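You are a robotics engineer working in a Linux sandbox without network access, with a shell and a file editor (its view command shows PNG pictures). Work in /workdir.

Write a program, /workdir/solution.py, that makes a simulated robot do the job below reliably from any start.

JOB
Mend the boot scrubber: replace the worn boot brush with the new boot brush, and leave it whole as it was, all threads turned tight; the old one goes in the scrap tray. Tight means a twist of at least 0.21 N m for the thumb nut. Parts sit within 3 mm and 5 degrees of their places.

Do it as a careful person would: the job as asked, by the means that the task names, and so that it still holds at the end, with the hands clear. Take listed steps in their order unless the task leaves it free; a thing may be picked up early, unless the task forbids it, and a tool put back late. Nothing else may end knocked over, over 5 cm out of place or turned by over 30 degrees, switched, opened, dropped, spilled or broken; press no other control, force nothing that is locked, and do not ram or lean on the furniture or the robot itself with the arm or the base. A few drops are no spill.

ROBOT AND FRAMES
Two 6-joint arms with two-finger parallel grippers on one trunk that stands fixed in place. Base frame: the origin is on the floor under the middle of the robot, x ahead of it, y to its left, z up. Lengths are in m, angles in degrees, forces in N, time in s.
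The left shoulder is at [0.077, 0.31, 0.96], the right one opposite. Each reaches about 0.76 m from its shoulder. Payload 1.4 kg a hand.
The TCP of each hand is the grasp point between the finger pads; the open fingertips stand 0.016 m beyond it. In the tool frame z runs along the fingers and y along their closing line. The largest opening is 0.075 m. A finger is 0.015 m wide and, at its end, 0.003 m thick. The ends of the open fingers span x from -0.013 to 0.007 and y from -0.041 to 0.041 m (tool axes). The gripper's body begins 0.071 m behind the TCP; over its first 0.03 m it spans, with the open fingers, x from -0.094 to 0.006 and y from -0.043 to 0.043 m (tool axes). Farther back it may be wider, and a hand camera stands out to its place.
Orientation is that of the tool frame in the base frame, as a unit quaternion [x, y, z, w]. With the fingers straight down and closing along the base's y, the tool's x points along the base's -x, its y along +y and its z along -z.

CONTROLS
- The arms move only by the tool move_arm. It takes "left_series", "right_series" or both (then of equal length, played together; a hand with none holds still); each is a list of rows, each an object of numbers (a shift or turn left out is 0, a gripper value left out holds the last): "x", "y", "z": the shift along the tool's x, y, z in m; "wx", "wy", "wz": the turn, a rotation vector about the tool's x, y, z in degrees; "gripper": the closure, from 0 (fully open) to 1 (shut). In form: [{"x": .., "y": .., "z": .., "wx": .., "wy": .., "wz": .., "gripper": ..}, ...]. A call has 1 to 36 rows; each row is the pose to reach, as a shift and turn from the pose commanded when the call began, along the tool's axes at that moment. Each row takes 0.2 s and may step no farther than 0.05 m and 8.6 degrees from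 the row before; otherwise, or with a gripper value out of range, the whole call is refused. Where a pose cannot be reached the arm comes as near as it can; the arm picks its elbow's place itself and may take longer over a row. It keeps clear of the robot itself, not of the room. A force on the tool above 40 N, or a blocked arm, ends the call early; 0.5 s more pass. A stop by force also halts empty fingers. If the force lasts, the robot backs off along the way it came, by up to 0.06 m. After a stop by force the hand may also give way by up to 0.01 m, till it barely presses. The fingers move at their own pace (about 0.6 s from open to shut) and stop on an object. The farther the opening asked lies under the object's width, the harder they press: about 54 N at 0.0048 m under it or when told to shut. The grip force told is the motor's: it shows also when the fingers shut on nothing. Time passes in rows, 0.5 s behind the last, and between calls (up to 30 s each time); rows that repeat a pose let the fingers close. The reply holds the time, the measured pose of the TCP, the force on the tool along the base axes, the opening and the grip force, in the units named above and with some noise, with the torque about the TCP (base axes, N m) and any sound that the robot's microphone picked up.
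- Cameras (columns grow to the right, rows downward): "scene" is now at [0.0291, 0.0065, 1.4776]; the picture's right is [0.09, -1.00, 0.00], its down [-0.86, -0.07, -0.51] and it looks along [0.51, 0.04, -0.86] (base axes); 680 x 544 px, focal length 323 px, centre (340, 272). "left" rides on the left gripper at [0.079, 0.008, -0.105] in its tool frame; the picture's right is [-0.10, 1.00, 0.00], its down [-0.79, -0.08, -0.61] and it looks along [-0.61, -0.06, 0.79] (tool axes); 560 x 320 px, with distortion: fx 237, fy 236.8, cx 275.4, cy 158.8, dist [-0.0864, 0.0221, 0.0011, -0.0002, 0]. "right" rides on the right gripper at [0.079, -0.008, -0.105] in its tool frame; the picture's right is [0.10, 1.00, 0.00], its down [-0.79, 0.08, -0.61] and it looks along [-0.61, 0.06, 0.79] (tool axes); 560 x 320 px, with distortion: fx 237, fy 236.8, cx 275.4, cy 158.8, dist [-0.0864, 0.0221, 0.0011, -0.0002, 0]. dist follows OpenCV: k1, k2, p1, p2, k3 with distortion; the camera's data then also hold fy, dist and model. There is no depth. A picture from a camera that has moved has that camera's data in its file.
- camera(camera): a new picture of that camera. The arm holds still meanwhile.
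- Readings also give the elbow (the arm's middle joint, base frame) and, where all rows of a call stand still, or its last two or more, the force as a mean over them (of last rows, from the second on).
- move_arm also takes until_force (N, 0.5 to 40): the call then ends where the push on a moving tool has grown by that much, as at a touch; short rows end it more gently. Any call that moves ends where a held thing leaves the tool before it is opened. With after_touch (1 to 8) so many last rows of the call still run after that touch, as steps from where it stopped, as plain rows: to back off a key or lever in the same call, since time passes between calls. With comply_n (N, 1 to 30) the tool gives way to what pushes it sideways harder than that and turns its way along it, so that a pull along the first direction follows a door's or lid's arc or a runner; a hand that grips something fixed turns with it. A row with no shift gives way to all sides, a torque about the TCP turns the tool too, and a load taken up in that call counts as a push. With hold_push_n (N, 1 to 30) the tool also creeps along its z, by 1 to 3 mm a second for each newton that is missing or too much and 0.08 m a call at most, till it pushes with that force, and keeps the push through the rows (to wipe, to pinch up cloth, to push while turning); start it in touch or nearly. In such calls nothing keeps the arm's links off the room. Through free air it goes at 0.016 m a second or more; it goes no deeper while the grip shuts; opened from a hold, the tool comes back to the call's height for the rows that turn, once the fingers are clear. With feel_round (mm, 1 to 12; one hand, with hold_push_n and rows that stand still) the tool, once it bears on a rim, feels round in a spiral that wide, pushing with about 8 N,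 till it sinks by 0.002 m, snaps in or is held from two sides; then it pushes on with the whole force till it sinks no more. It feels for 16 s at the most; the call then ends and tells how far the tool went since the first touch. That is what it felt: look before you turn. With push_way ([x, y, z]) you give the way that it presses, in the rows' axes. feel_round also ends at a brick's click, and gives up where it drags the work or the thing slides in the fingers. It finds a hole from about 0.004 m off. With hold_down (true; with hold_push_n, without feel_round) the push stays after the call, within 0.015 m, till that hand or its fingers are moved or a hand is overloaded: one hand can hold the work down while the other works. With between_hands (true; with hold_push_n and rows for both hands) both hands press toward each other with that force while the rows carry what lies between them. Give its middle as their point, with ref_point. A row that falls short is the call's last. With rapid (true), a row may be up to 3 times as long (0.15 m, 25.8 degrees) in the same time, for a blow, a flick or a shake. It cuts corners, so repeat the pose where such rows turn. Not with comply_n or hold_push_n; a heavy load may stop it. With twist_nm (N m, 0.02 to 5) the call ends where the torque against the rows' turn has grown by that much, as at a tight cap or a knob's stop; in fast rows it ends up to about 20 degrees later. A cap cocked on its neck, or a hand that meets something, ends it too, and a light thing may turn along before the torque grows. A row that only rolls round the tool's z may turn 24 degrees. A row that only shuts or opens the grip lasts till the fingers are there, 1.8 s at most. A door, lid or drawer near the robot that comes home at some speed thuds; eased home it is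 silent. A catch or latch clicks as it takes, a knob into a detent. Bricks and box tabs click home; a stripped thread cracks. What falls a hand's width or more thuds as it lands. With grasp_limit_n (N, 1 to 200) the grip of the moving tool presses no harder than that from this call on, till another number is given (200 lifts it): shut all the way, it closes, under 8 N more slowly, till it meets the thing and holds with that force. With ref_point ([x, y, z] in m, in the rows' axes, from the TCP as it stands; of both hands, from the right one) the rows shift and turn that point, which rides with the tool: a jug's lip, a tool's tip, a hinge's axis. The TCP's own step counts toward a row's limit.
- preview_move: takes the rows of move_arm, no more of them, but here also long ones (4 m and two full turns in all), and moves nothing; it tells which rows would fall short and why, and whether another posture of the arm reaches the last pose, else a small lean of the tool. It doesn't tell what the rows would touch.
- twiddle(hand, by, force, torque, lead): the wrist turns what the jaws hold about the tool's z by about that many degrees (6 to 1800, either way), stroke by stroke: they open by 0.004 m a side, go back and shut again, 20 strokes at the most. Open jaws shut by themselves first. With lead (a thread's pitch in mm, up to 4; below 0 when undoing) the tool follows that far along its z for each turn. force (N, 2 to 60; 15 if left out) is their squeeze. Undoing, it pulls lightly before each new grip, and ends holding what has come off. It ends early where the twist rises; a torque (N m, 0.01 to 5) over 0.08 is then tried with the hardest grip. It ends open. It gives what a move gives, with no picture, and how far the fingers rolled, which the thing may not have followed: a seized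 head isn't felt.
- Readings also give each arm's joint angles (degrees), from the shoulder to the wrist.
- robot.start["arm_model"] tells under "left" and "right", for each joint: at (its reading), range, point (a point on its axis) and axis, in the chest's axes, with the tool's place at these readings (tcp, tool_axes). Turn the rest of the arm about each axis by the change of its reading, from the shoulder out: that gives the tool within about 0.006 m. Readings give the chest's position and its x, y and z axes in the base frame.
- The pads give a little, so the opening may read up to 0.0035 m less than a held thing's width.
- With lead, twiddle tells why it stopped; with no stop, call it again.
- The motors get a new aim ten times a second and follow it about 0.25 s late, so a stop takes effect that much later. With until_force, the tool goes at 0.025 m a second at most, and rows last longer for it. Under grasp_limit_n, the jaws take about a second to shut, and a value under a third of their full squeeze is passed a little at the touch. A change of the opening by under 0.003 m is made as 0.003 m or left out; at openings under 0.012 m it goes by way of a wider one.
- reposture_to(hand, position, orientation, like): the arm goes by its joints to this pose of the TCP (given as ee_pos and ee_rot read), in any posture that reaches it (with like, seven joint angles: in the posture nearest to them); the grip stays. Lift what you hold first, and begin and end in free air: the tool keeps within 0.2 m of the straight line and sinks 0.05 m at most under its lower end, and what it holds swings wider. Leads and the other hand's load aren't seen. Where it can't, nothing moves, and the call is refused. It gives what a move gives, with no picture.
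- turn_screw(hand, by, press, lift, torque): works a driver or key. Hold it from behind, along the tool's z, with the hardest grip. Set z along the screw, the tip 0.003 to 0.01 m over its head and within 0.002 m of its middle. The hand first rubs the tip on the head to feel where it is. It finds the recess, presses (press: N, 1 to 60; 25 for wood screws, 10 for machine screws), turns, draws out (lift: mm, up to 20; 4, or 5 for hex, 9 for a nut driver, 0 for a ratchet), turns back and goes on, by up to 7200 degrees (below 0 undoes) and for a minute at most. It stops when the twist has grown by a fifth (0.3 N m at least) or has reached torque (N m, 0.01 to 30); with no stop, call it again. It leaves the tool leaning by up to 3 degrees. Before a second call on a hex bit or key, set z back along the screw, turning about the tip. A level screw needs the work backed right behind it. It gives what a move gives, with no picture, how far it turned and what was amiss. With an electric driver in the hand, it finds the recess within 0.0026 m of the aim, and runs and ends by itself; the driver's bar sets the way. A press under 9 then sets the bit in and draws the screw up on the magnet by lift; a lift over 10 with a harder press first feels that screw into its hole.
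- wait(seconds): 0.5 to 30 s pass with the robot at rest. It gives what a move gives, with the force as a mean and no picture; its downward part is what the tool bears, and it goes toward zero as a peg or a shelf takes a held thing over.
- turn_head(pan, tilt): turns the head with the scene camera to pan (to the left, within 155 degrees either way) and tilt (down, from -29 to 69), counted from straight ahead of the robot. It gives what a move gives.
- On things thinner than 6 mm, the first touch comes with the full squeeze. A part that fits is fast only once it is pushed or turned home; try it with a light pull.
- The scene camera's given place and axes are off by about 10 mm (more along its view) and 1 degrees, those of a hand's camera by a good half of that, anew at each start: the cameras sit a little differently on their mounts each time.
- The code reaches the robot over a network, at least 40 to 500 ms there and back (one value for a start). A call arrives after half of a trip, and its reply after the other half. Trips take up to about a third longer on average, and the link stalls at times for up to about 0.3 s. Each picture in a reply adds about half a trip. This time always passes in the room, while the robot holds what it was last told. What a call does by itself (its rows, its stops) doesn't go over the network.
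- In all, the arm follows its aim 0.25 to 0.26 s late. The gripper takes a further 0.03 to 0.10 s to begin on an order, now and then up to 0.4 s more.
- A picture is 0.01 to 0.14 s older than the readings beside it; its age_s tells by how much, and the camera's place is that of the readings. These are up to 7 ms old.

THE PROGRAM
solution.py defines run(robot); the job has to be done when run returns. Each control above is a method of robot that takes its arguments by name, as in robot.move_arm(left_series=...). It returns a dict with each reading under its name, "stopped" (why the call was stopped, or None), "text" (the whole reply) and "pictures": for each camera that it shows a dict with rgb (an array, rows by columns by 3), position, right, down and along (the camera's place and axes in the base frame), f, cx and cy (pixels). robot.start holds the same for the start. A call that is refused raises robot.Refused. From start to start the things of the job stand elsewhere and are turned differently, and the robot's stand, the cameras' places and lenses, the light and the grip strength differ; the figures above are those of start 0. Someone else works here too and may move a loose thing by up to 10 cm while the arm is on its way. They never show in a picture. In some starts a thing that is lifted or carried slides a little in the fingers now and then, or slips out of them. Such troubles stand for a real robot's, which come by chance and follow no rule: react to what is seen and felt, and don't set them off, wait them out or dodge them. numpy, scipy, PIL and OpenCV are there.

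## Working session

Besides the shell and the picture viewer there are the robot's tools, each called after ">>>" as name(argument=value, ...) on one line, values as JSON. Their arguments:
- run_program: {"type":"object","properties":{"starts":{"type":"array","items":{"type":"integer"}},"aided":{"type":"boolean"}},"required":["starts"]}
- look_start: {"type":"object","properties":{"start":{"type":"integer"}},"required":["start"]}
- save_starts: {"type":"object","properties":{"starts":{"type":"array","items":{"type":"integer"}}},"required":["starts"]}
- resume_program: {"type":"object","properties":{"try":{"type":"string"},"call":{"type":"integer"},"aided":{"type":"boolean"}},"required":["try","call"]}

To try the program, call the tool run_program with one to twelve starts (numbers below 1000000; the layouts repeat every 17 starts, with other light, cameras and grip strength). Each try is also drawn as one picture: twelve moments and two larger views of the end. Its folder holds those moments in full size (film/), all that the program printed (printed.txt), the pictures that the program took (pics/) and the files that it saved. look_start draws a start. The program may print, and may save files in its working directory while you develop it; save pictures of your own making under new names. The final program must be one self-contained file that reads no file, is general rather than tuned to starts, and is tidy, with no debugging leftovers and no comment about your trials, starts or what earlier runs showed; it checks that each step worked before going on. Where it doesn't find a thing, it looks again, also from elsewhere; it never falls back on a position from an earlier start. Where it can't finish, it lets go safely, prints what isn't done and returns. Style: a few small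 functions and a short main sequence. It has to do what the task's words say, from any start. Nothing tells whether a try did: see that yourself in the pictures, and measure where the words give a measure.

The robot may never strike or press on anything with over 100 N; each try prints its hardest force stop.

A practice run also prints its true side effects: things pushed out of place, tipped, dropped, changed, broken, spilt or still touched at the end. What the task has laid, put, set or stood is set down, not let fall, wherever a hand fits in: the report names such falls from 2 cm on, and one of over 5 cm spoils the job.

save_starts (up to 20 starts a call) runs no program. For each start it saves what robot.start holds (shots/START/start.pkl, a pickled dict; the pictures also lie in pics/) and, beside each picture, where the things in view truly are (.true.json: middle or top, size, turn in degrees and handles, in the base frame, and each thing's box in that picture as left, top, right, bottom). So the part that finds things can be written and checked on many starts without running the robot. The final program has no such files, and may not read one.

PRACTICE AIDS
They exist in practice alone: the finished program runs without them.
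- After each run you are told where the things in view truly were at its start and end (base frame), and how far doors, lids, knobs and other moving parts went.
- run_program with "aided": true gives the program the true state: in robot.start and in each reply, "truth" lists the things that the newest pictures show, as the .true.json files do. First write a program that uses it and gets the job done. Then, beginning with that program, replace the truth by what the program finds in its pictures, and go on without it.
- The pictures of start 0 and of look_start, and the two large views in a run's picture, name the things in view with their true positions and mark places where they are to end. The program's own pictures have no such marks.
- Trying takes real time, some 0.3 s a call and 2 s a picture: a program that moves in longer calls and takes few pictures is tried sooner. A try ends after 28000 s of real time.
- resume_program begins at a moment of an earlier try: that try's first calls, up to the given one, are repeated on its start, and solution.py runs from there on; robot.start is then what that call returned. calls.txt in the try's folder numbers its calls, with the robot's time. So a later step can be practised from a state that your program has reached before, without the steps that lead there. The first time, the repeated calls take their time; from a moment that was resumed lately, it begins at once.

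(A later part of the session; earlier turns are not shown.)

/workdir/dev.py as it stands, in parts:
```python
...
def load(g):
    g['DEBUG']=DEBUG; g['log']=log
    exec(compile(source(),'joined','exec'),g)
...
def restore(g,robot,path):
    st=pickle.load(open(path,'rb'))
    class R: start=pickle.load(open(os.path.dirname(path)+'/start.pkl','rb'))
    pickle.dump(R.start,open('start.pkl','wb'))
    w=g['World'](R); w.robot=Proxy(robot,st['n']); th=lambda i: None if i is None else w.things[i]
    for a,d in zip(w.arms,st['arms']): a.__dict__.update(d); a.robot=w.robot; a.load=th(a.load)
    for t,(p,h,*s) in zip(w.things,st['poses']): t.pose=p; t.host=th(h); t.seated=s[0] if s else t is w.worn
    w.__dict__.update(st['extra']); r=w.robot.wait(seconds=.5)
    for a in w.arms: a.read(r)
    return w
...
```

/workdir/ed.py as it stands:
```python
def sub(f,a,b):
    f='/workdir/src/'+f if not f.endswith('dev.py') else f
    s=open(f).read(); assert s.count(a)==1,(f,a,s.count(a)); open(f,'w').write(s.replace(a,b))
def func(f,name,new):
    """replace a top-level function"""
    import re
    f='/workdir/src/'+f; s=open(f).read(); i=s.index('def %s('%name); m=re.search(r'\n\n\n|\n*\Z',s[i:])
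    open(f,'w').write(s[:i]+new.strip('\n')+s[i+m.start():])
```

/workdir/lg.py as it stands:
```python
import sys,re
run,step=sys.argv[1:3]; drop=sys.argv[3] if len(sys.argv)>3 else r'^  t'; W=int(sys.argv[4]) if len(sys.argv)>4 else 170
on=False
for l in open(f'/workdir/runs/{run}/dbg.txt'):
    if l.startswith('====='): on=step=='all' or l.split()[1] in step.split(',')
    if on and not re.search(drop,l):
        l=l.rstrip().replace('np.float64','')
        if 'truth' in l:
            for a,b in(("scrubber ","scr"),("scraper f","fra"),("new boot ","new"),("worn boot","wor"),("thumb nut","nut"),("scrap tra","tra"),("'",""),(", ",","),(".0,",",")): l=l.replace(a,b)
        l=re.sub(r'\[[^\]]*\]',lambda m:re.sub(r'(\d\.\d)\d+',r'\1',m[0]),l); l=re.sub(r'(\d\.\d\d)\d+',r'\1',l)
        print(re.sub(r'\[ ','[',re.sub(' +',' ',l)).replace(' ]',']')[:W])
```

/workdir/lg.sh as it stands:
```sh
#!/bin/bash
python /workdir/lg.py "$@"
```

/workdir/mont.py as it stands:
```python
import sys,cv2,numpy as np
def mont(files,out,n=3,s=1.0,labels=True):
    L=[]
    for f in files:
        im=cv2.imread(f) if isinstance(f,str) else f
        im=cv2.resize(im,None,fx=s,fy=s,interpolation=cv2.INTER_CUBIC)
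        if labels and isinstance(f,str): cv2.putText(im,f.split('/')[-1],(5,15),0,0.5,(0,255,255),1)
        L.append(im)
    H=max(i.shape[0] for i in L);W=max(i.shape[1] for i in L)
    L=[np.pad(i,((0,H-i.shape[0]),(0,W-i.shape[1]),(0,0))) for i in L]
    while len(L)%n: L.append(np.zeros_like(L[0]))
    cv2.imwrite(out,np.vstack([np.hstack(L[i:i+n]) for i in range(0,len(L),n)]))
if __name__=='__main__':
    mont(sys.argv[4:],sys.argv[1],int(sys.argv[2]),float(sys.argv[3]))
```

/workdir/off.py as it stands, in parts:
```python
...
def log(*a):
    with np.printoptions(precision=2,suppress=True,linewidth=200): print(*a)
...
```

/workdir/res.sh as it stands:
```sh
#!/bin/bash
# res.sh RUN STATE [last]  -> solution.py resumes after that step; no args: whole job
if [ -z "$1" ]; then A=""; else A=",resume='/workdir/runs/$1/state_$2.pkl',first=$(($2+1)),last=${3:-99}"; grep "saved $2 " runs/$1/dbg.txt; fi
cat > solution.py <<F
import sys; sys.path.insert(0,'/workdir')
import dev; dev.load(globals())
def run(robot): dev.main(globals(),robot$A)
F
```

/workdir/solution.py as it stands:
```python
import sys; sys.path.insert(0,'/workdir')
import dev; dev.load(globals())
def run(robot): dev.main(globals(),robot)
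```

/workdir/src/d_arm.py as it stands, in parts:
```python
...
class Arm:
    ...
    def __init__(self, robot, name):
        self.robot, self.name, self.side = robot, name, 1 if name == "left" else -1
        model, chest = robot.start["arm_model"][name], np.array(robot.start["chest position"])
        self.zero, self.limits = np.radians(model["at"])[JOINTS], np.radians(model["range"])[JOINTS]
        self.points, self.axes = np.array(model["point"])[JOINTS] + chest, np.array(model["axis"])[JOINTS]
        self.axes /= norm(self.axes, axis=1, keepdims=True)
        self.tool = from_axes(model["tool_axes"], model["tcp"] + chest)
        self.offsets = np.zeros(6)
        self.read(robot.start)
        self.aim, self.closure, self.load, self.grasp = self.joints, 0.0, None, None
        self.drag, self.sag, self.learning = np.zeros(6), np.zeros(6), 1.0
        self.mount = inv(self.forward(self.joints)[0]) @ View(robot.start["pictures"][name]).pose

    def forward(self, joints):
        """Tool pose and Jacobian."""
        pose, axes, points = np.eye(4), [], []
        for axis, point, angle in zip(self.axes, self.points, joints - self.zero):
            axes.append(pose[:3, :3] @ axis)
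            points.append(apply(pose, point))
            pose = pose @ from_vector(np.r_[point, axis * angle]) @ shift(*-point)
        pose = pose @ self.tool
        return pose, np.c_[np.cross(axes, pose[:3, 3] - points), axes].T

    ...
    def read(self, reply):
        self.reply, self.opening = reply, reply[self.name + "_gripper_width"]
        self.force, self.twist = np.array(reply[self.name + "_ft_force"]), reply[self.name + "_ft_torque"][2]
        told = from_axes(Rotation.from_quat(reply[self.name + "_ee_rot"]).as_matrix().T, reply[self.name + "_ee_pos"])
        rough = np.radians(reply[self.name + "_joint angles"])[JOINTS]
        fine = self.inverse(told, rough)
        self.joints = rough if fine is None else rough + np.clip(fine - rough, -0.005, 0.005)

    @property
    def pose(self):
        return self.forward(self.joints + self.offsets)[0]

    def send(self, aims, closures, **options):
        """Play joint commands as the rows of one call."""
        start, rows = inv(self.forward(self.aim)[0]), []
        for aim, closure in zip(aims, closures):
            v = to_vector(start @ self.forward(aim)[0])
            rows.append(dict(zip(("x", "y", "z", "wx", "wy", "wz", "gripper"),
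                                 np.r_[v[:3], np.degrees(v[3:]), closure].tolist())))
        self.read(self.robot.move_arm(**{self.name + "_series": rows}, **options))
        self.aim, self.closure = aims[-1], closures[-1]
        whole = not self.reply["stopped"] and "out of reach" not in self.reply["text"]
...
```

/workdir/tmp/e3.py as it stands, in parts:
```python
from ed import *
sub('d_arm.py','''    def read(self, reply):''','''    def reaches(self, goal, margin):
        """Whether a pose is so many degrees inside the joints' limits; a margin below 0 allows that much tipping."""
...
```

```bash
cd /workdir; for s in 47 49; do grep -E '^cal' runs/022_start$s/dbg.txt | tail -1 | cut -c1-150; grep -A1 '^found' runs/022_start$s/dbg.txt | grep found; grep -c '^settle' runs/022_start$s/dbg.txt; done; ./lg.sh 022_start47 6 '^  t|^cand|^lower' 150 2>/dev/null | head -64
```

```text
cal [-0.35 -0.39  0.87  0.31  1.71  8.23  0.16 -0.68  1.21 -0.93  0.26  0.27] [511.2   22.99 779.9 ] -81.63230256365989 2.537137101467612
found new brush [494.82 282.61 784.76] -161.19321622853323
found scrap tray [ 466.4  -252.16  775.55] -89.3449896609988
found scrap tray [ 460.91 -251.67  778.53] -89.30216124374671
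64
cal [-0.15 -0.36  0.87  0.57  1.13  1.9   1.16 -0.47  0.88 -1.2   1.96 -2.01] [529.91 145.35 779.41] -103.5796579236887 2.7955135892392313
found new brush [513.29 384.49 781.43] -10.283795894971627
found scrap tray [ 539.3  -200.66  776.67] -92.34465960943463
found scrap tray [ 533.89 -199.86  777.5 ] -91.35354951997395
23
===== 6 put the scraper frame back
plan scraper frame left -20 0.0 61.44 129.95
look scraper frame 0.99 [0.7 1.1 -0.5 0.3 0.3 0.1] fit (116, 282)
look scraper frame 0.99 [0.1 2.0 -0.7 -0.1 -0.7 0.0] fit (117, 295)
look scraper frame 0.92 [-2.0 -0.3 -0.5 0. 0.5 -0.3] fit (118, 288)
look scrubber 0.84 [1.1 -1.5 0.1 -0.2 -0.0 0.0] fit (119, 320)
settle 2 3.4
settle 3 3.6
settle 4 2.4
look scrubber 0.85 [0.5 0.3 0.8 0.2 -0.1 0.0] fit (120, 383)
look scraper frame 0.78 [-0.2 0.0 0.1 0.0 -0.6 0.0] fit (121, 290)
settle 3 4.0
look scrubber 0.79 [-0.0 -0.2 -0.9 -0.0 -0.2 0.0] fit (122, 366)
look scraper frame 0.74 [-0.0 0.0 0.3 -0.0 -0.0 -0.0] fit (123, 289)
aligned [-1.1 0.2 30.3]
 truth 368 (scr,511,21,819,-82,0) (new,511,21,821,98,0) (fra,509,19,856,-84,1) (nut,427,134,807,-158,0) (nut,463,-109,807,-8,0) (wor,474,-249,803,-179
circled [1.8 1.4 16.2]
circled [2.2 0.2 12.9]
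circled [2.5 -0.1 12.8]
circled [2.0 -0.3 12.7]
settle 2 3.5
settle 3 2.1
settle 4 3.6
look scrubber 0.9 [-0.1 0.1 0.2 0.4 0.3 -0.1] fit (124, 389)
look scraper frame 0.83 [0. -0.0 -0.5 0.0 -5.5 0.1] fit (125, 288)
settle 4 2.3
look scrubber 0.83 [-2.3 1.5 0.4 0.0 -0.0 0.4] fit (126, 341)
look scraper frame 0.73 [0.5 0.0 0.4 -0.0 -0.3 0.0] fit (127, 286)
settle 4 2.3
aligned [-0.5 -0.2 30.3]
 truth 401 (scr,511,21,819,-82,0) (new,511,21,821,98,0) (fra,511,21,857,-83,0) (nut,427,134,807,-158,0) (nut,463,-109,807,-8,0) (wor,474,-249,803,-179
circled [1.8 -1.2 12.3]
circled [1.8 -1.3 12.4]
circled [1.9 -1.2 12.5]
circled [2.6 -0.4 12.5]
look scrubber 0.83 [2.3 -1.7 -0.4 -0.0 -0.0 -0.3] fit (128, 412)
look scraper frame 0.81 [-0.6 -0.1 -0.7 -0.0 -5.1 -0.1] fit (129, 286)
settle 4 3.1
look scrubber 0.82 [-1.8 1.3 -0.1 0.0 -0.0 0.2] fit (130, 358)
look scraper frame 0.69 [0.4 0.0 0.5 0. -0.4 0.0] fit (131, 283)
aligned [-0.7 0.8 29.9]
 truth 435 (scr,511,21,819,-82,0) (new,511,21,821,98,0) (fra,510,22,856,-83,1) (nut,427,134,807,-158,0) (nut,463,-109,807,-8,0) (wor,474,-249,803,-179
circled [2.3 -0.2 13.2]
circled [2.0 -0.7 12.9]
circled [1.8 -0.9 13.2]
circled [1. -1.7 13.2]
settle 2 2.2
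look scrubber 0.75 [1.8 -1.3 0.1 -0.0 0.1 -0.0] fit (132, 414)
look scraper frame 0.73 [-0.2 -0.0 -0.9 -0.0 -5.6 -0.0] fit (133, 263)
settle 4 2.5
look scrubber 0.84 [-1.4 0.7 -0.1 0.0 -0.2 0.1] fit (134, 357)
look scraper frame 0.71 [-0.0 0.1 0.1 -0.0 -0.2 0.0] fit (135, 263)
settle 3 2.4
settle 4 2.1
aligned [-0.8 -0.7 30.5]
 truth 468 (scr,511,21,819,-82,0) (new,511,21,821,98,0) (fra,510,21,856,-83,1) (nut,427,134,807,-158,0) (nut,463,-109,807,-8,0) (wor,474,-249,803,-179
circled [2.2 0.0 15.2]
circled [3.2 -0.0 16.3]
circled [2.8 -0.3 16.2]
circled [2.6 -0.2 15.9]
MISHAP the scraper frame does not go into its place
 truth 483 (scr,511,21,819,-82,0) (new,511,21,821,98,0) (fra,510,22,859,-83,4) (nut,427,134,807,-158,0) (nut,463,-109,807,-8,0) (wor,474,-249,803,-179
look scraper frame 0.8 [0.3 -0.0 -0.9 -0.0 -3.8 -0.0] fit (136, 258)
MISHAP the scraper frame is held awkwardly
```

```bash
cd /workdir && R=runs/022_start47/fits; python mont.py tmp/m.png 2 0.62 $R/122.jpg $R/123.jpg $R/126.jpg $R/127.jpg; ./lg.sh 022_start47 6 '^cand|^look|truth' 130 2>/dev/null | sed -n 12,52p
```

```text
 t642.1 l n 4 [507.4 25.0 874.4] F [1.8 1. -2.1] Tz -0.41 w 59.3 g 60.5
settle 2 3.4
 t643.6 l n 3 [507.2 24.0 873.8] F [3.6 0.4 -2.5] Tz -0.42 w 59.3 g 60.3
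settle 3 3.6
 t645.1 l n 3 [508.6 25.1 874.8] F [0.7 1. -4.3] Tz -0.44 w 59.3 g 60.0
settle 4 2.4
 t646.6 l n 3 [507.6 23.2 874.7] F [1.9 0.7 -3.6] Tz -0.43 w 59.3 g 60.2
 t649.0 l n 5 [508.4 23.0 866.8] F [4.9 -1.6 -2.6] Tz -0.42 w 59.3 g 60.0
 t650.5 l n 3 [509.0 23.6 865.5] F [1.4 0.7 -2.] Tz -0.45 w 59.3 g 60.2
 t652.0 l n 3 [506.5 21.9 865.3] F [-2.5 2.9 -2.7] Tz -0.42 w 59.3 g 59.5
settle 3 4.0
 t653.4 l n 3 [509.9 23.9 867.4] F [-2.9 2.1 -3.1] Tz -0.44 w 59.3 g 60.0
 t654.9 l n 3 [508.3 21.2 865.5] F [1.5 0. -2.6] Tz -0.42 w 59.3 g 59.6
 t657.0 l n 3 [508.2 24.0 863.0] F [2.5 0.2 -2.1] Tz -0.45 w 59.3 g 59.7
 t658.4 l n 3 [509.9 23.2 864.6] F [-1.9 1.1 -3.] Tz -0.41 w 59.3 g 59.9
 t659.9 l n 3 [509.0 23.9 863.8] F [4.3 -1.1 -2.5] Tz -0.41 w 59.3 g 60.3
 t661.4 l n 3 [508.9 24. 863.8] F [4.2 -1.6 -2.] Tz -0.42 w 59.3 g 59.7
 t662.8 l n 3 [508.9 24.1 863.9] F [5. -1.4 -3.3] Tz -0.41 w 59.3 g 59.9
aligned [-1.1 0.2 30.3]
 t664.1 l n 2 [507.5 24.7 856.4] F [-3.4 1.7 -2.6] Tz -0.41 w 59.3 g 59.7
lower 25.4 [-2.4 0.8 22.9]
 t665.3 l n 2 [506.7 23.3 856.5] F [-1.2 2.2 -1.9] Tz -0.45 w 59.3 g 60.5
lower 20.4 [-3.2 -0.4 23.0]
 t666.8 l n 3 [506.8 23.0 855.4] F [-5.5 3. -2.4] Tz -0.38 w 59.3 g 59.8
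lower 15.4 [-3.1 -0.7 21.9]
 t668.5 l n 4 [506.4 23.1 853.9] F [2.5 1.2 2.7] Tz -0.27 w 59.3 g 59.9
lower 10.4 [-3.5 -0.6 20.4]
 t672.9 l n 17 [511.8 25.2 849.7] F [6. -0.7 -3.4] Tz -0.37 w 59.3 g 59.9
circled [1.8 1.4 16.2]
 t674.1 l n 2 [511.1 24.1 848.0] F [-1.8 2. -2.9] Tz -0.38 w 59.3 g 60.4
lower 11.2 [1.1 0.2 14.5]
 t675.6 l n 3 [511.1 23.8 845.5] F [-1.4 3. -1.2] Tz -0.4 w 59.3 g 59.9
lower 6.2 [1.1 -0.0 12.0]
 t677.1 l n 3 [511.1 23.7 845.2] F [-1.9 2.9 1.] Tz -0.39 w 59.3 g 60.0
lower 1.2 [1.1 -0.1 11.7]
 t681.4 l n 17 [512.2 24.1 846.4] F [7.1 -1.8 -1.6] Tz -0.42 w 59.3 g 60.3
circled [2.2 0.2 12.9]
 t682.6 l n 2 [511.5 22.7 846.0] F [0.8 1.8 -1.5] Tz -0.44 w 59.3 g 59.9
lower 7.9 [1.5 -1.1 12.5]
 t684.0 l n 3 [511.5 22.6 845.5] F [3.8 2.5 2.2] Tz -0.52 w 59.3 g 60.2
lower 2.9 [1.5 -1.2 12.]
```

View /workdir/tmp/m.png

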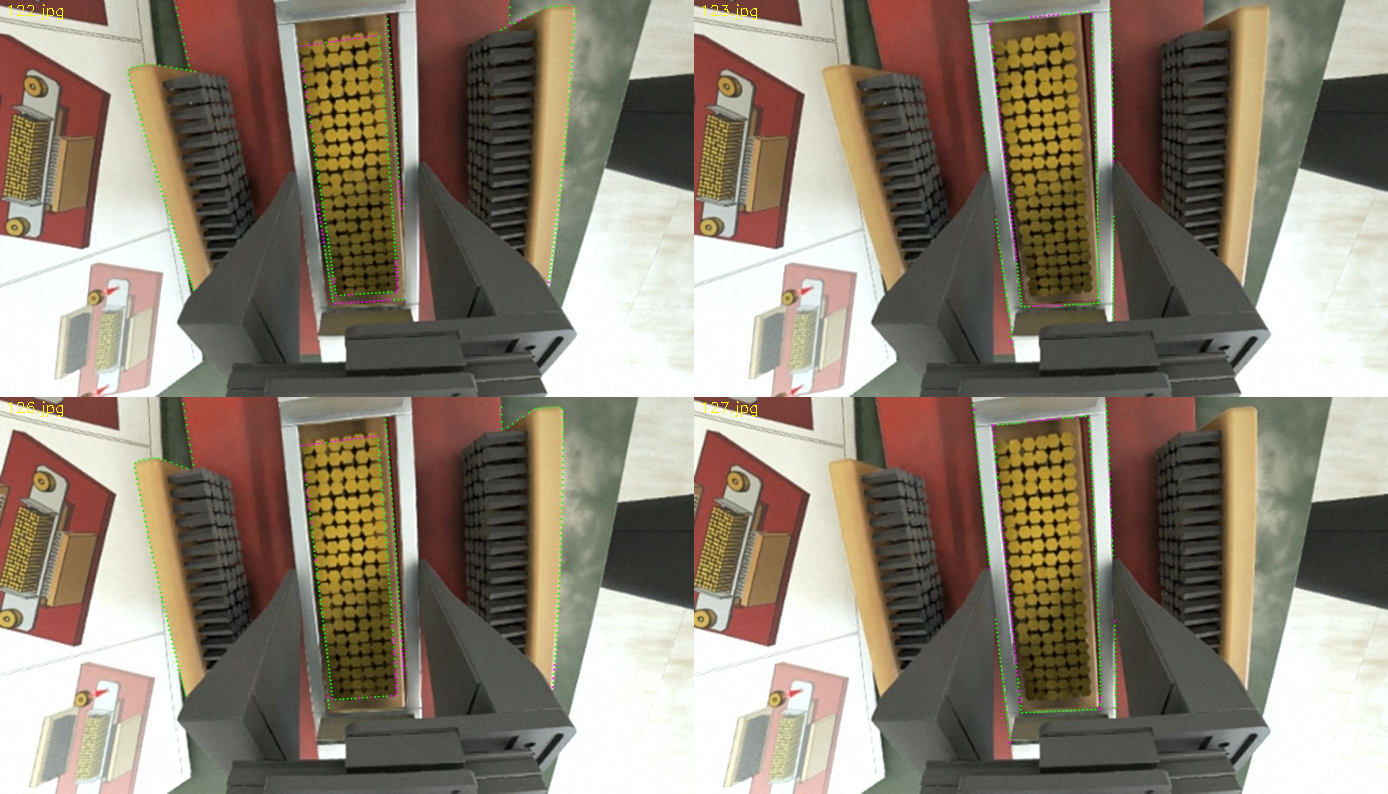

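```bash
cd /workdir && cat > t9.py <<'E'
from off import *
M=pickle.load(open('runs/022_start47/moves.pkl','rb'))
for m in M:
    if m[0]=='left' and 636<m[-1]<668: log(round(m[-1]),np.degrees(m[1]),np.degrees(m[1]-m[2]))
import glob
for f in sorted(glob.glob('runs/02[12]*/moves.pkl')):
    M=pickle.load(open(f,'rb')); st=pickle.load(open(f.replace('moves','state_0'),'rb'))
    for k,n in enumerate(('left','right')):
        J=np.degrees([m[2] for m in M if m[0]==n]); A=np.degrees([m[1] for m in M if m[0]==n])
        log(f[5:16],n[0],'off',np.degrees(st['arms'][k]['offsets'])[[3,5]],'q6',J[:,5].min().round(1),A[:,5].min().round(1),J[:,5].max().round(1),A[:,5].max().round(1),'q4',J[:,3].max().round(1),A[:,3].max().round(1))
E
python t9.py
```

```text
638 [ 22.62  46.24  65.26  57.84  71.13 114.43] [ 0.3  -0.29 -1.21 -0.41 -0.83  2.27]
640 [ 22.95  46.85  67.08  54.45  70.15 115.87] [ 0.31 -0.43  0.25 -1.72 -1.59  3.63]
642 [ 23.03  46.85  67.39  53.62  69.96 117.19] [ 0.28 -0.61  0.35 -1.87 -1.8   4.89]
644 [ 23.03  45.33  67.57  53.19  69.75 117.66] [ 0.19 -2.03  0.12 -1.75 -1.92  5.3 ]
645 [ 22.57  45.25  66.7   53.1   69.6  117.66] [-0.06 -2.05 -0.7  -1.77 -1.97  5.29]
647 [ 23.07  45.21  66.66  53.05  69.51 117.66] [ 0.19 -2.11 -0.72 -1.78 -2.09  5.29]
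649 [ 22.44  45.21  69.97  49.77  68.88 117.66] [-0.15 -2.02  0.06 -1.76 -1.78  5.35]
650 [ 22.44  46.66  69.97  49.77  69.63 117.66] [-0.11 -0.63 -0.11 -1.47 -1.15  5.23]
652 [ 22.91  46.66  69.04  50.62  69.7  117.66] [ 0.11 -0.67 -0.94 -1.06 -1.02  5.28]
653 [ 22.38  46.66  68.97  49.85  69.81 117.66] [-0.12 -0.69 -0.55 -1.89 -1.07  5.36]
655 [ 22.87  46.66  69.98  49.72  69.81 117.66] [ 0.04 -0.63 -0.13 -1.29 -1.05  5.24]
657 [ 22.23  46.72  70.41  49.37  68.97 117.66] [-0.32 -0.59 -0.17 -1.45 -1.85  5.24]
658 [ 22.23  46.76  69.52  49.37  68.86 117.66] [-0.29 -0.8  -0.34 -1.74 -1.85  5.4 ]
660 [ 22.23  45.29  70.67  49.24  68.81 117.66] [-0.26 -2.14  0.41 -1.76 -1.85  5.29]
661 [ 22.23  45.29  70.78  49.16  68.81 117.66] [-0.25 -2.11  0.47 -1.81 -1.84  5.3 ]
663 [ 22.23  45.29  70.85  49.1   68.81 117.66] [-0.28 -2.16  0.72 -2.07 -2.    5.38]
664 [ 22.23  46.89  71.58  48.07  68.69 117.66] [-0.12 -0.57 -0.52 -0.97 -1.56  5.2 ]
665 [ 22.67  47.24  71.33  47.85  69.29 117.66] [ 0.16 -0.21 -0.76 -1.18 -0.95  5.28]
667 [ 22.67  47.61  71.33  46.28  69.29 117.66] [ 0.13 -0.01 -0.73 -2.64 -0.96  5.34]
021_start35 l off [-0.36 -2.03] q6 -90.8 -90.8 117.5 117.7 q4 87.7 87.7
021_start35 r off [-1.52 -4.32] q6 -90.6 -90.7 97.9 98.3 q4 87.6 87.7
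021_start38 l off [-1.07 -1.87] q6 -97.4 -97.6 110.3 110.4 q4 87.6 87.7
021_start38 r off [0.36 4.07] q6 -103.1 -103.2 95.8 96.1 q4 86.7 87.1
021_start40 l off [0.51 0.46] q6 -94.7 -94.7 117.4 117.7 q4 87.5 87.7
021_start40 r off [0.07 0.01] q6 -93.8 -94.0 94.3 94.7 q4 87.1 87.2
021_start46 l off [ 3.6  -8.29] q6 -114.3 -117.7 103.6 103.7 q4 87.1 87.7
021_start46 r off [1.33 5.7 ] q6 -100.5 -100.8 89.0 89.2 q4 86.6 87.0
021_start47 l off [0.04 8.  ] q6 -104.9 -104.9 112.4 117.7 q4 87.7 87.7
021_start47 r off [-0.7  -0.23] q6 -82.6 -82.6 82.5 82.7 q4 87.3 87.7
021_start49 l off [0.89 1.01] q6 -101.2 -101.5 105.1 105.7 q4 87.6 87.7
021_start49 r off [-0.98 -2.19] q6 -47.9 -48.5 44.7 45.0 q4 87.7 87.7
022_start47 l off [0.31 8.23] q6 -112.9 -113.5 112.6 117.7 q4 87.7 87.7
022_start47 r off [-0.93  0.27] q6 -76.4 -77.0 66.5 66.8 q4 87.6 87.7
022_start49 l off [0.57 1.9 ] q6 -92.6 -92.8 101.4 101.7 q4 87.3 87.5
022_start49 r off [-1.2  -2.01] q6 -47.8 -48.5 44.2 44.6 q4 87.6 87.7
```

```bash
cd /workdir && python - <<'E'
from ed import *
sub('d_arm.py','self.zero, self.limits = np.radians','self.zero, self.range = np.radians')
sub('d_arm.py','''    def forward(self, joints):''','''    @property
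    def limits(self):
        """The joints' limits hold for the readings as well as for the true angles."""
        return self.range - np.c_[np.minimum(self.offsets, 0), np.maximum(self.offsets, 0)]

    def forward(self, joints):''')
sub('/workdir/dev.py',"for a,d in zip(w.arms,st['arms']): a.__dict__.update(d);","for a,d in zip(w.arms,st['arms']): d.pop('limits',0); a.__dict__.update(d);")
E
./lg.sh 022_start47 6 '^  t|^cand|^lower|^settle|^circ|^look scrubber|^look scraper frame 0\.[0-3]' 120 2>/dev/null | sed -n '24,90p' | grep -v '^look.* 0\.[6-9]' | cut -c1-110; ./lg.sh 022_start47 8 '^  t|^cand|^lower|^settle|^look.* 0\.[0-3]' 160 | head -30
```

```text
MISHAP the scraper frame is held awkwardly
 truth 486 (scr,511,21,819,-82,0) (new,511,21,821,98,0) (fra,510,22,874,-83,4) (nut,427,134,807,-158,0) (nut,4
look scraper frame 1.0 [4.4 -3.6 2.3 -0.2 -0.6 -0.2] fit (139, 223)
put scraper frame True 7.3
 truth 504 (scr,511,21,819,-82,0) (new,511,21,821,98,0) (fra,447,495,791,-76,0) (nut,427,134,807,-158,0) (nut,
look scraper frame 0.41 [-3.1 -11. 2.6 -0.4 0.2 -5.5] fit (147, 83)
plan scraper frame left -25 0.0 76.09 129.86
look scraper frame 1.0 [-0.8 2.2 1.3 0.2 0.1 0.4] fit (156, 267)
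aligned [-2.4 -1.1 30.5]
 truth 537 (scr,511,21,819,-82,0) (new,511,21,821,98,0) (fra,511,18,857,-84,0) (nut,427,134,807,-158,0) (nut,4
aligned [0.0 -1.2 30.9]
 truth 569 (scr,511,21,819,-82,0) (new,511,21,821,98,0) (fra,512,21,857,-83,0) (nut,427,134,807,-158,0) (nut,4
aligned [-1.3 -1.5 29.2]
 truth 603 (scr,511,21,819,-82,0) (new,511,21,821,98,0) (fra,511,20,855,-83,1) (nut,427,134,807,-158,0) (nut,4
aligned [-3.5 -0.7 28.8]
 truth 636 (scr,511,21,819,-82,0) (new,511,21,821,98,0) (fra,510,17,855,-83,0) (nut,427,134,807,-158,0) (nut,4
MISHAP the scraper frame does not go into its place
 truth 650 (scr,511,21,819,-82,0) (new,511,21,821,98,0) (fra,512,17,862,-83,1) (nut,427,134,807,-158,0) (nut,4
MISHAP the left hand met something
 truth 658 (scr,511,21,819,-82,0) (new,511,21,821,98,0) (fra,419,492,800,-88,2) (nut,427,134,807,-158,0) (nut,
MISHAP the scraper frame is held awkwardly
 truth 661 (scr,511,21,819,-82,0) (new,511,21,821,98,0) (fra,424,494,871,-86,8) (nut,427,134,807,-158,0) (nut,
look scraper frame 1.0 [0.7 0.4 2.2 0.1 -0.5 0.1] fit (180, 238)
put scraper frame True 3.8
 truth 681 (scr,511,21,819,-82,0) (new,511,21,821,98,0) (fra,444,509,791,-75,0) (nut,427,134,807,-158,0) (nut,
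plan scraper frame left -20 0.0 74.82 129.65
MISHAP the scraper frame has moved
 truth 690 (scr,511,21,819,-82,0) (new,511,21,821,98,0) (fra,448,416,791,-75,0) (nut,427,134,807,-158,0) (nut,
look scraper frame 0.41 [1.6 21.6 -0.7 0.2 1.2 8.9] fit (205, 141)
plan scraper frame left 20 -0.01 -94.70 -51.59
aligned [1.0 0.9 26.9]
 truth 721 (scr,511,21,819,-82,0) (new,511,21,821,98,0) (fra,513,20,854,-82,0) (nut,427,134,807,-158,0) (nut,4
put scraper frame True 2.3
===== 8 screw the right nut tight
plan right nut right 15 0 -7.23 -4.82
look scrubber 0.73 [2.3 0.8 1.4 0.5 -0.4 -0.2] fit (237, 493)
MISHAP the right nut slipped or met something
 truth 858 (scr,511,21,819,-82,0) (new,511,21,821,98,0) (fra,511,20,828,-82,0) (nut,493,145,828,126,0) (nut,458,-105,807,-11,0) (wor,474,-249,803,-179,0) (tra,4
look scrubber 0.49 [-2.0 5.1 1.3 -0.4 0.4 -5.6] fit (243, 317)
plan right nut right 15 0 -6.21 -4.37
aligned [0.3 -0.3 14.3]
 truth 894 (scr,511,21,819,-82,0) (new,511,21,821,98,0) (fra,511,20,828,-82,0) (nut,493,145,828,126,0) (nut,531,-103,850,-25,2) (wor,474,-249,803,-179,0) (tra,4
circled [1.3 1.2 10.0]
circled [1.5 2.0 10.2]
circled [2.7 1.6 10.3]
circled [1.7 2.0 9.8]
look right nut 0.97 [0.5 -0. -0.2 -0. -0.6 -0.] fit (266, 31)
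aligned [0.5 -0.5 14.5]
 truth 921 (scr,511,21,819,-82,0) (new,511,21,821,98,0) (fra,511,20,828,-82,0) (nut,493,145,828,126,0) (nut,529,-101,851,-25,1) (wor,474,-249,803,-179,0) (tra,4
circled [-0.6 0.4 0.1]
put right nut True 1.1
 truth 932 (scr,511,21,819,-82,0) (new,511,21,821,98,0) (fra,511,20,828,-82,0) (nut,493,145,828,126,0) (nut,528,-102,836,-25,0) (wor,474,-249,803,-179,0) (tra,4
strokes right 15 -50.0 50.0
look scrubber 0.78 [1.8 -1.3 -1.8 -0.3 -0.2 -0.3] fit (269, 343)
tight 0.0 0.76
== saved 8 call 1042
ALL DONE
```

View /workdir/runs/022_start47/film.png

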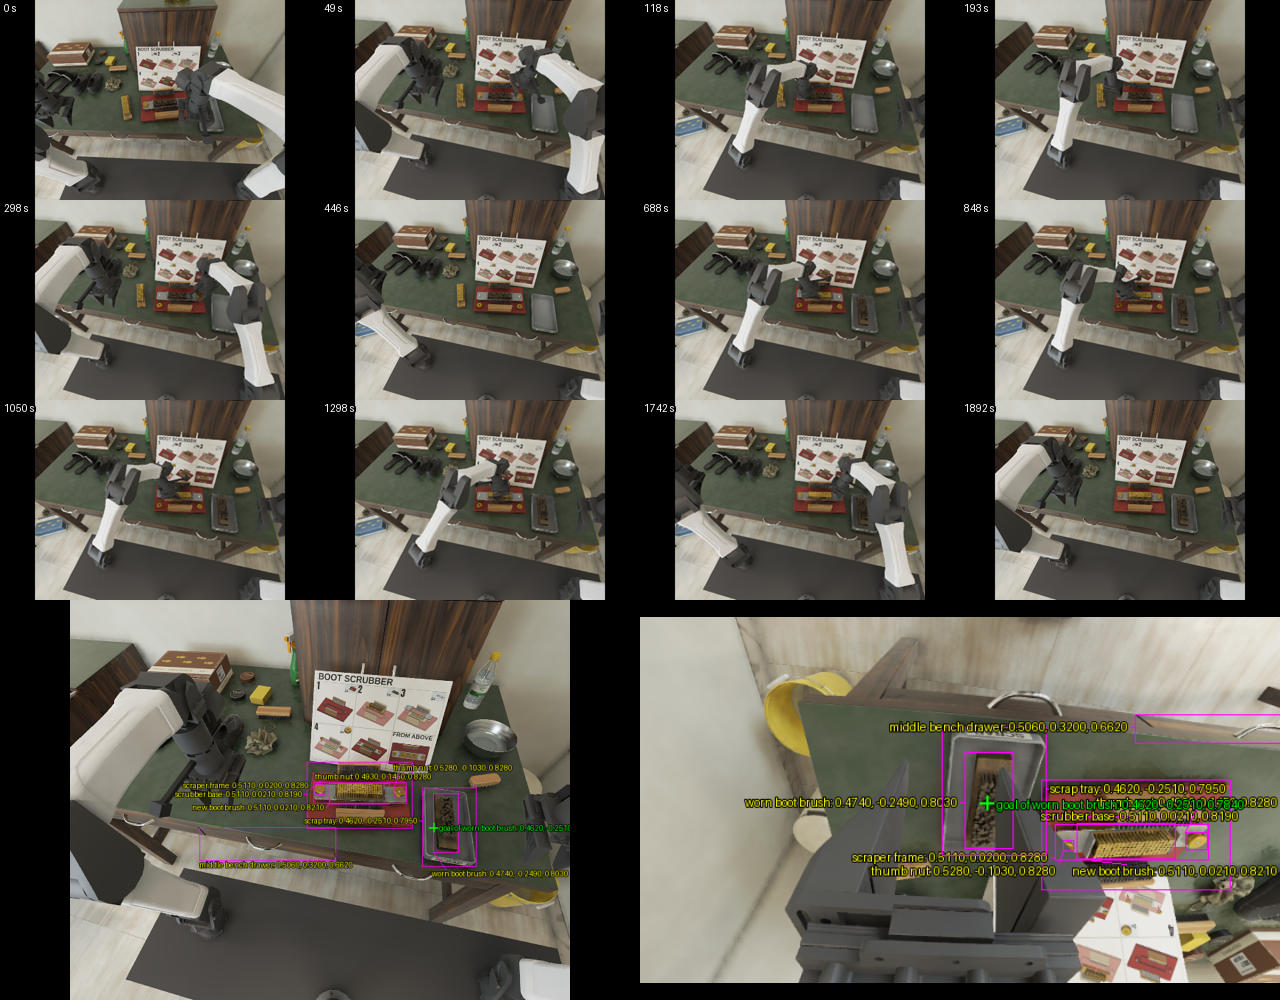

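```bash
cd /workdir && python - <<'E'
import pickle,glob
for i in range(17):
    S=pickle.load(open(glob.glob('runs/01[56]_start%d/S.pkl'%(i+17))[0],'rb')); T={t['name']:t for t in S['truth']}
    print(i,T['scrap tray']['size'],T['scrap tray']['yaw'],end=' | ')
E
echo; ./lg.sh 022_start47 4 '^  t|^cand|^lower|^settle' 200 | head -20; for s in 35 38 40 46; do ./lg.sh 021_start$s 4 '^  t|^cand|^lower|^settle' 250 | grep truth | tail -1 | grep -o '(wor.*'; done
```

```text
0 [0.13, 0.24, 0.03] -91.0 | 1 [0.13, 0.24, 0.03] -87.0 | 2 [0.13, 0.24, 0.03] -84.0 | 3 [0.13, 0.24, 0.03] -89.0 | 4 [0.13, 0.24, 0.03] -92.0 | 5 [0.13, 0.24, 0.03] -89.0 | 6 [0.13, 0.24, 0.03] -89.0 | 7 [0.13, 0.24, 0.03] -88.0 | 8 [0.13, 0.24, 0.03] -88.0 | 9 [0.13, 0.24, 0.03] -90.0 | 10 [0.13, 0.24, 0.03] -93.0 | 11 [0.13, 0.24, 0.03] -97.0 | 12 [0.13, 0.24, 0.03] -92.0 | 13 [0.13, 0.24, 0.03] -90.0 | 14 [0.13, 0.24, 0.03] -92.0 | 15 [0.13, 0.24, 0.03] -91.0 | 16 [0.13, 0.24, 0.03] -90.0 | 
===== 4 put the worn brush in the scrap tray
plan worn brush right 40 -0.04 67.26 -6.92
look scrubber 0.71 [-1.8 -1.7 -0.5 0.8 -0.0 -0.3] fit (98, 201)
look scrubber 0.6 [-0.5 1.1 2.7 0.3 0.3 -0.2] fit (99, 272)
look worn brush 0.83 [0.0 0.1 -0.5 0. -0.4 -0.2] fit (100, 76)
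look scrap tray 1.0 [-0.4 0.0 -3.0 -0.0 -0.0 -0.5] fit (101, 55)
look scrap tray 0.93 [-0.8 -0. 0.8 -0.3 0.0 0.7] fit (102, 84)
look worn brush 0.89 [0.3 -0.1 -0.8 0.0 0.3 -0.0] fit (103, 75)
look scrap tray 0.88 [-1.1 10.7 0.4 -0.3 -0.6 0.4] fit (104, 139)
look worn brush 0.97 [0.4 0.0 -0.2 -0.0 -0.2 0.0] fit (105, 37)
put worn brush True 0.7
 truth 301 (scr,511,21,819,-82,0) (new,498,281,802,-161,0) (fra,410,485,791,-90,0) (nut,427,134,807,-158,0) (nut,463,-109,807,-8,0) (wor,474,-249,803,-179,0) (tra,462,-251,795,-90,0)
== saved 4 call 301
(wor,359,-178,803,-177,0) (tra,353,-177,795,-87,0)
(wor,487,-297,803,178,0) (tra,474,-292,795,-92,0)
(wor,390,-248,803,179,0) (tra,387,-250,795,-89,0)
(wor,429,-281,803,178,0) (tra,425,-279,795,-92,0)
```

```bash
cd /workdir && sed -i "s/for a,d in zip(w.arms,st\['arms'\]): a.__dict__.update(d);/for a,d in zip(w.arms,st['arms']): d.pop('limits',0); a.__dict__.update(d);/" off.py && timeout 500 python plantest.py | cut -c1-150 | grep -c NO; ./res.sh
```

```text
0
```

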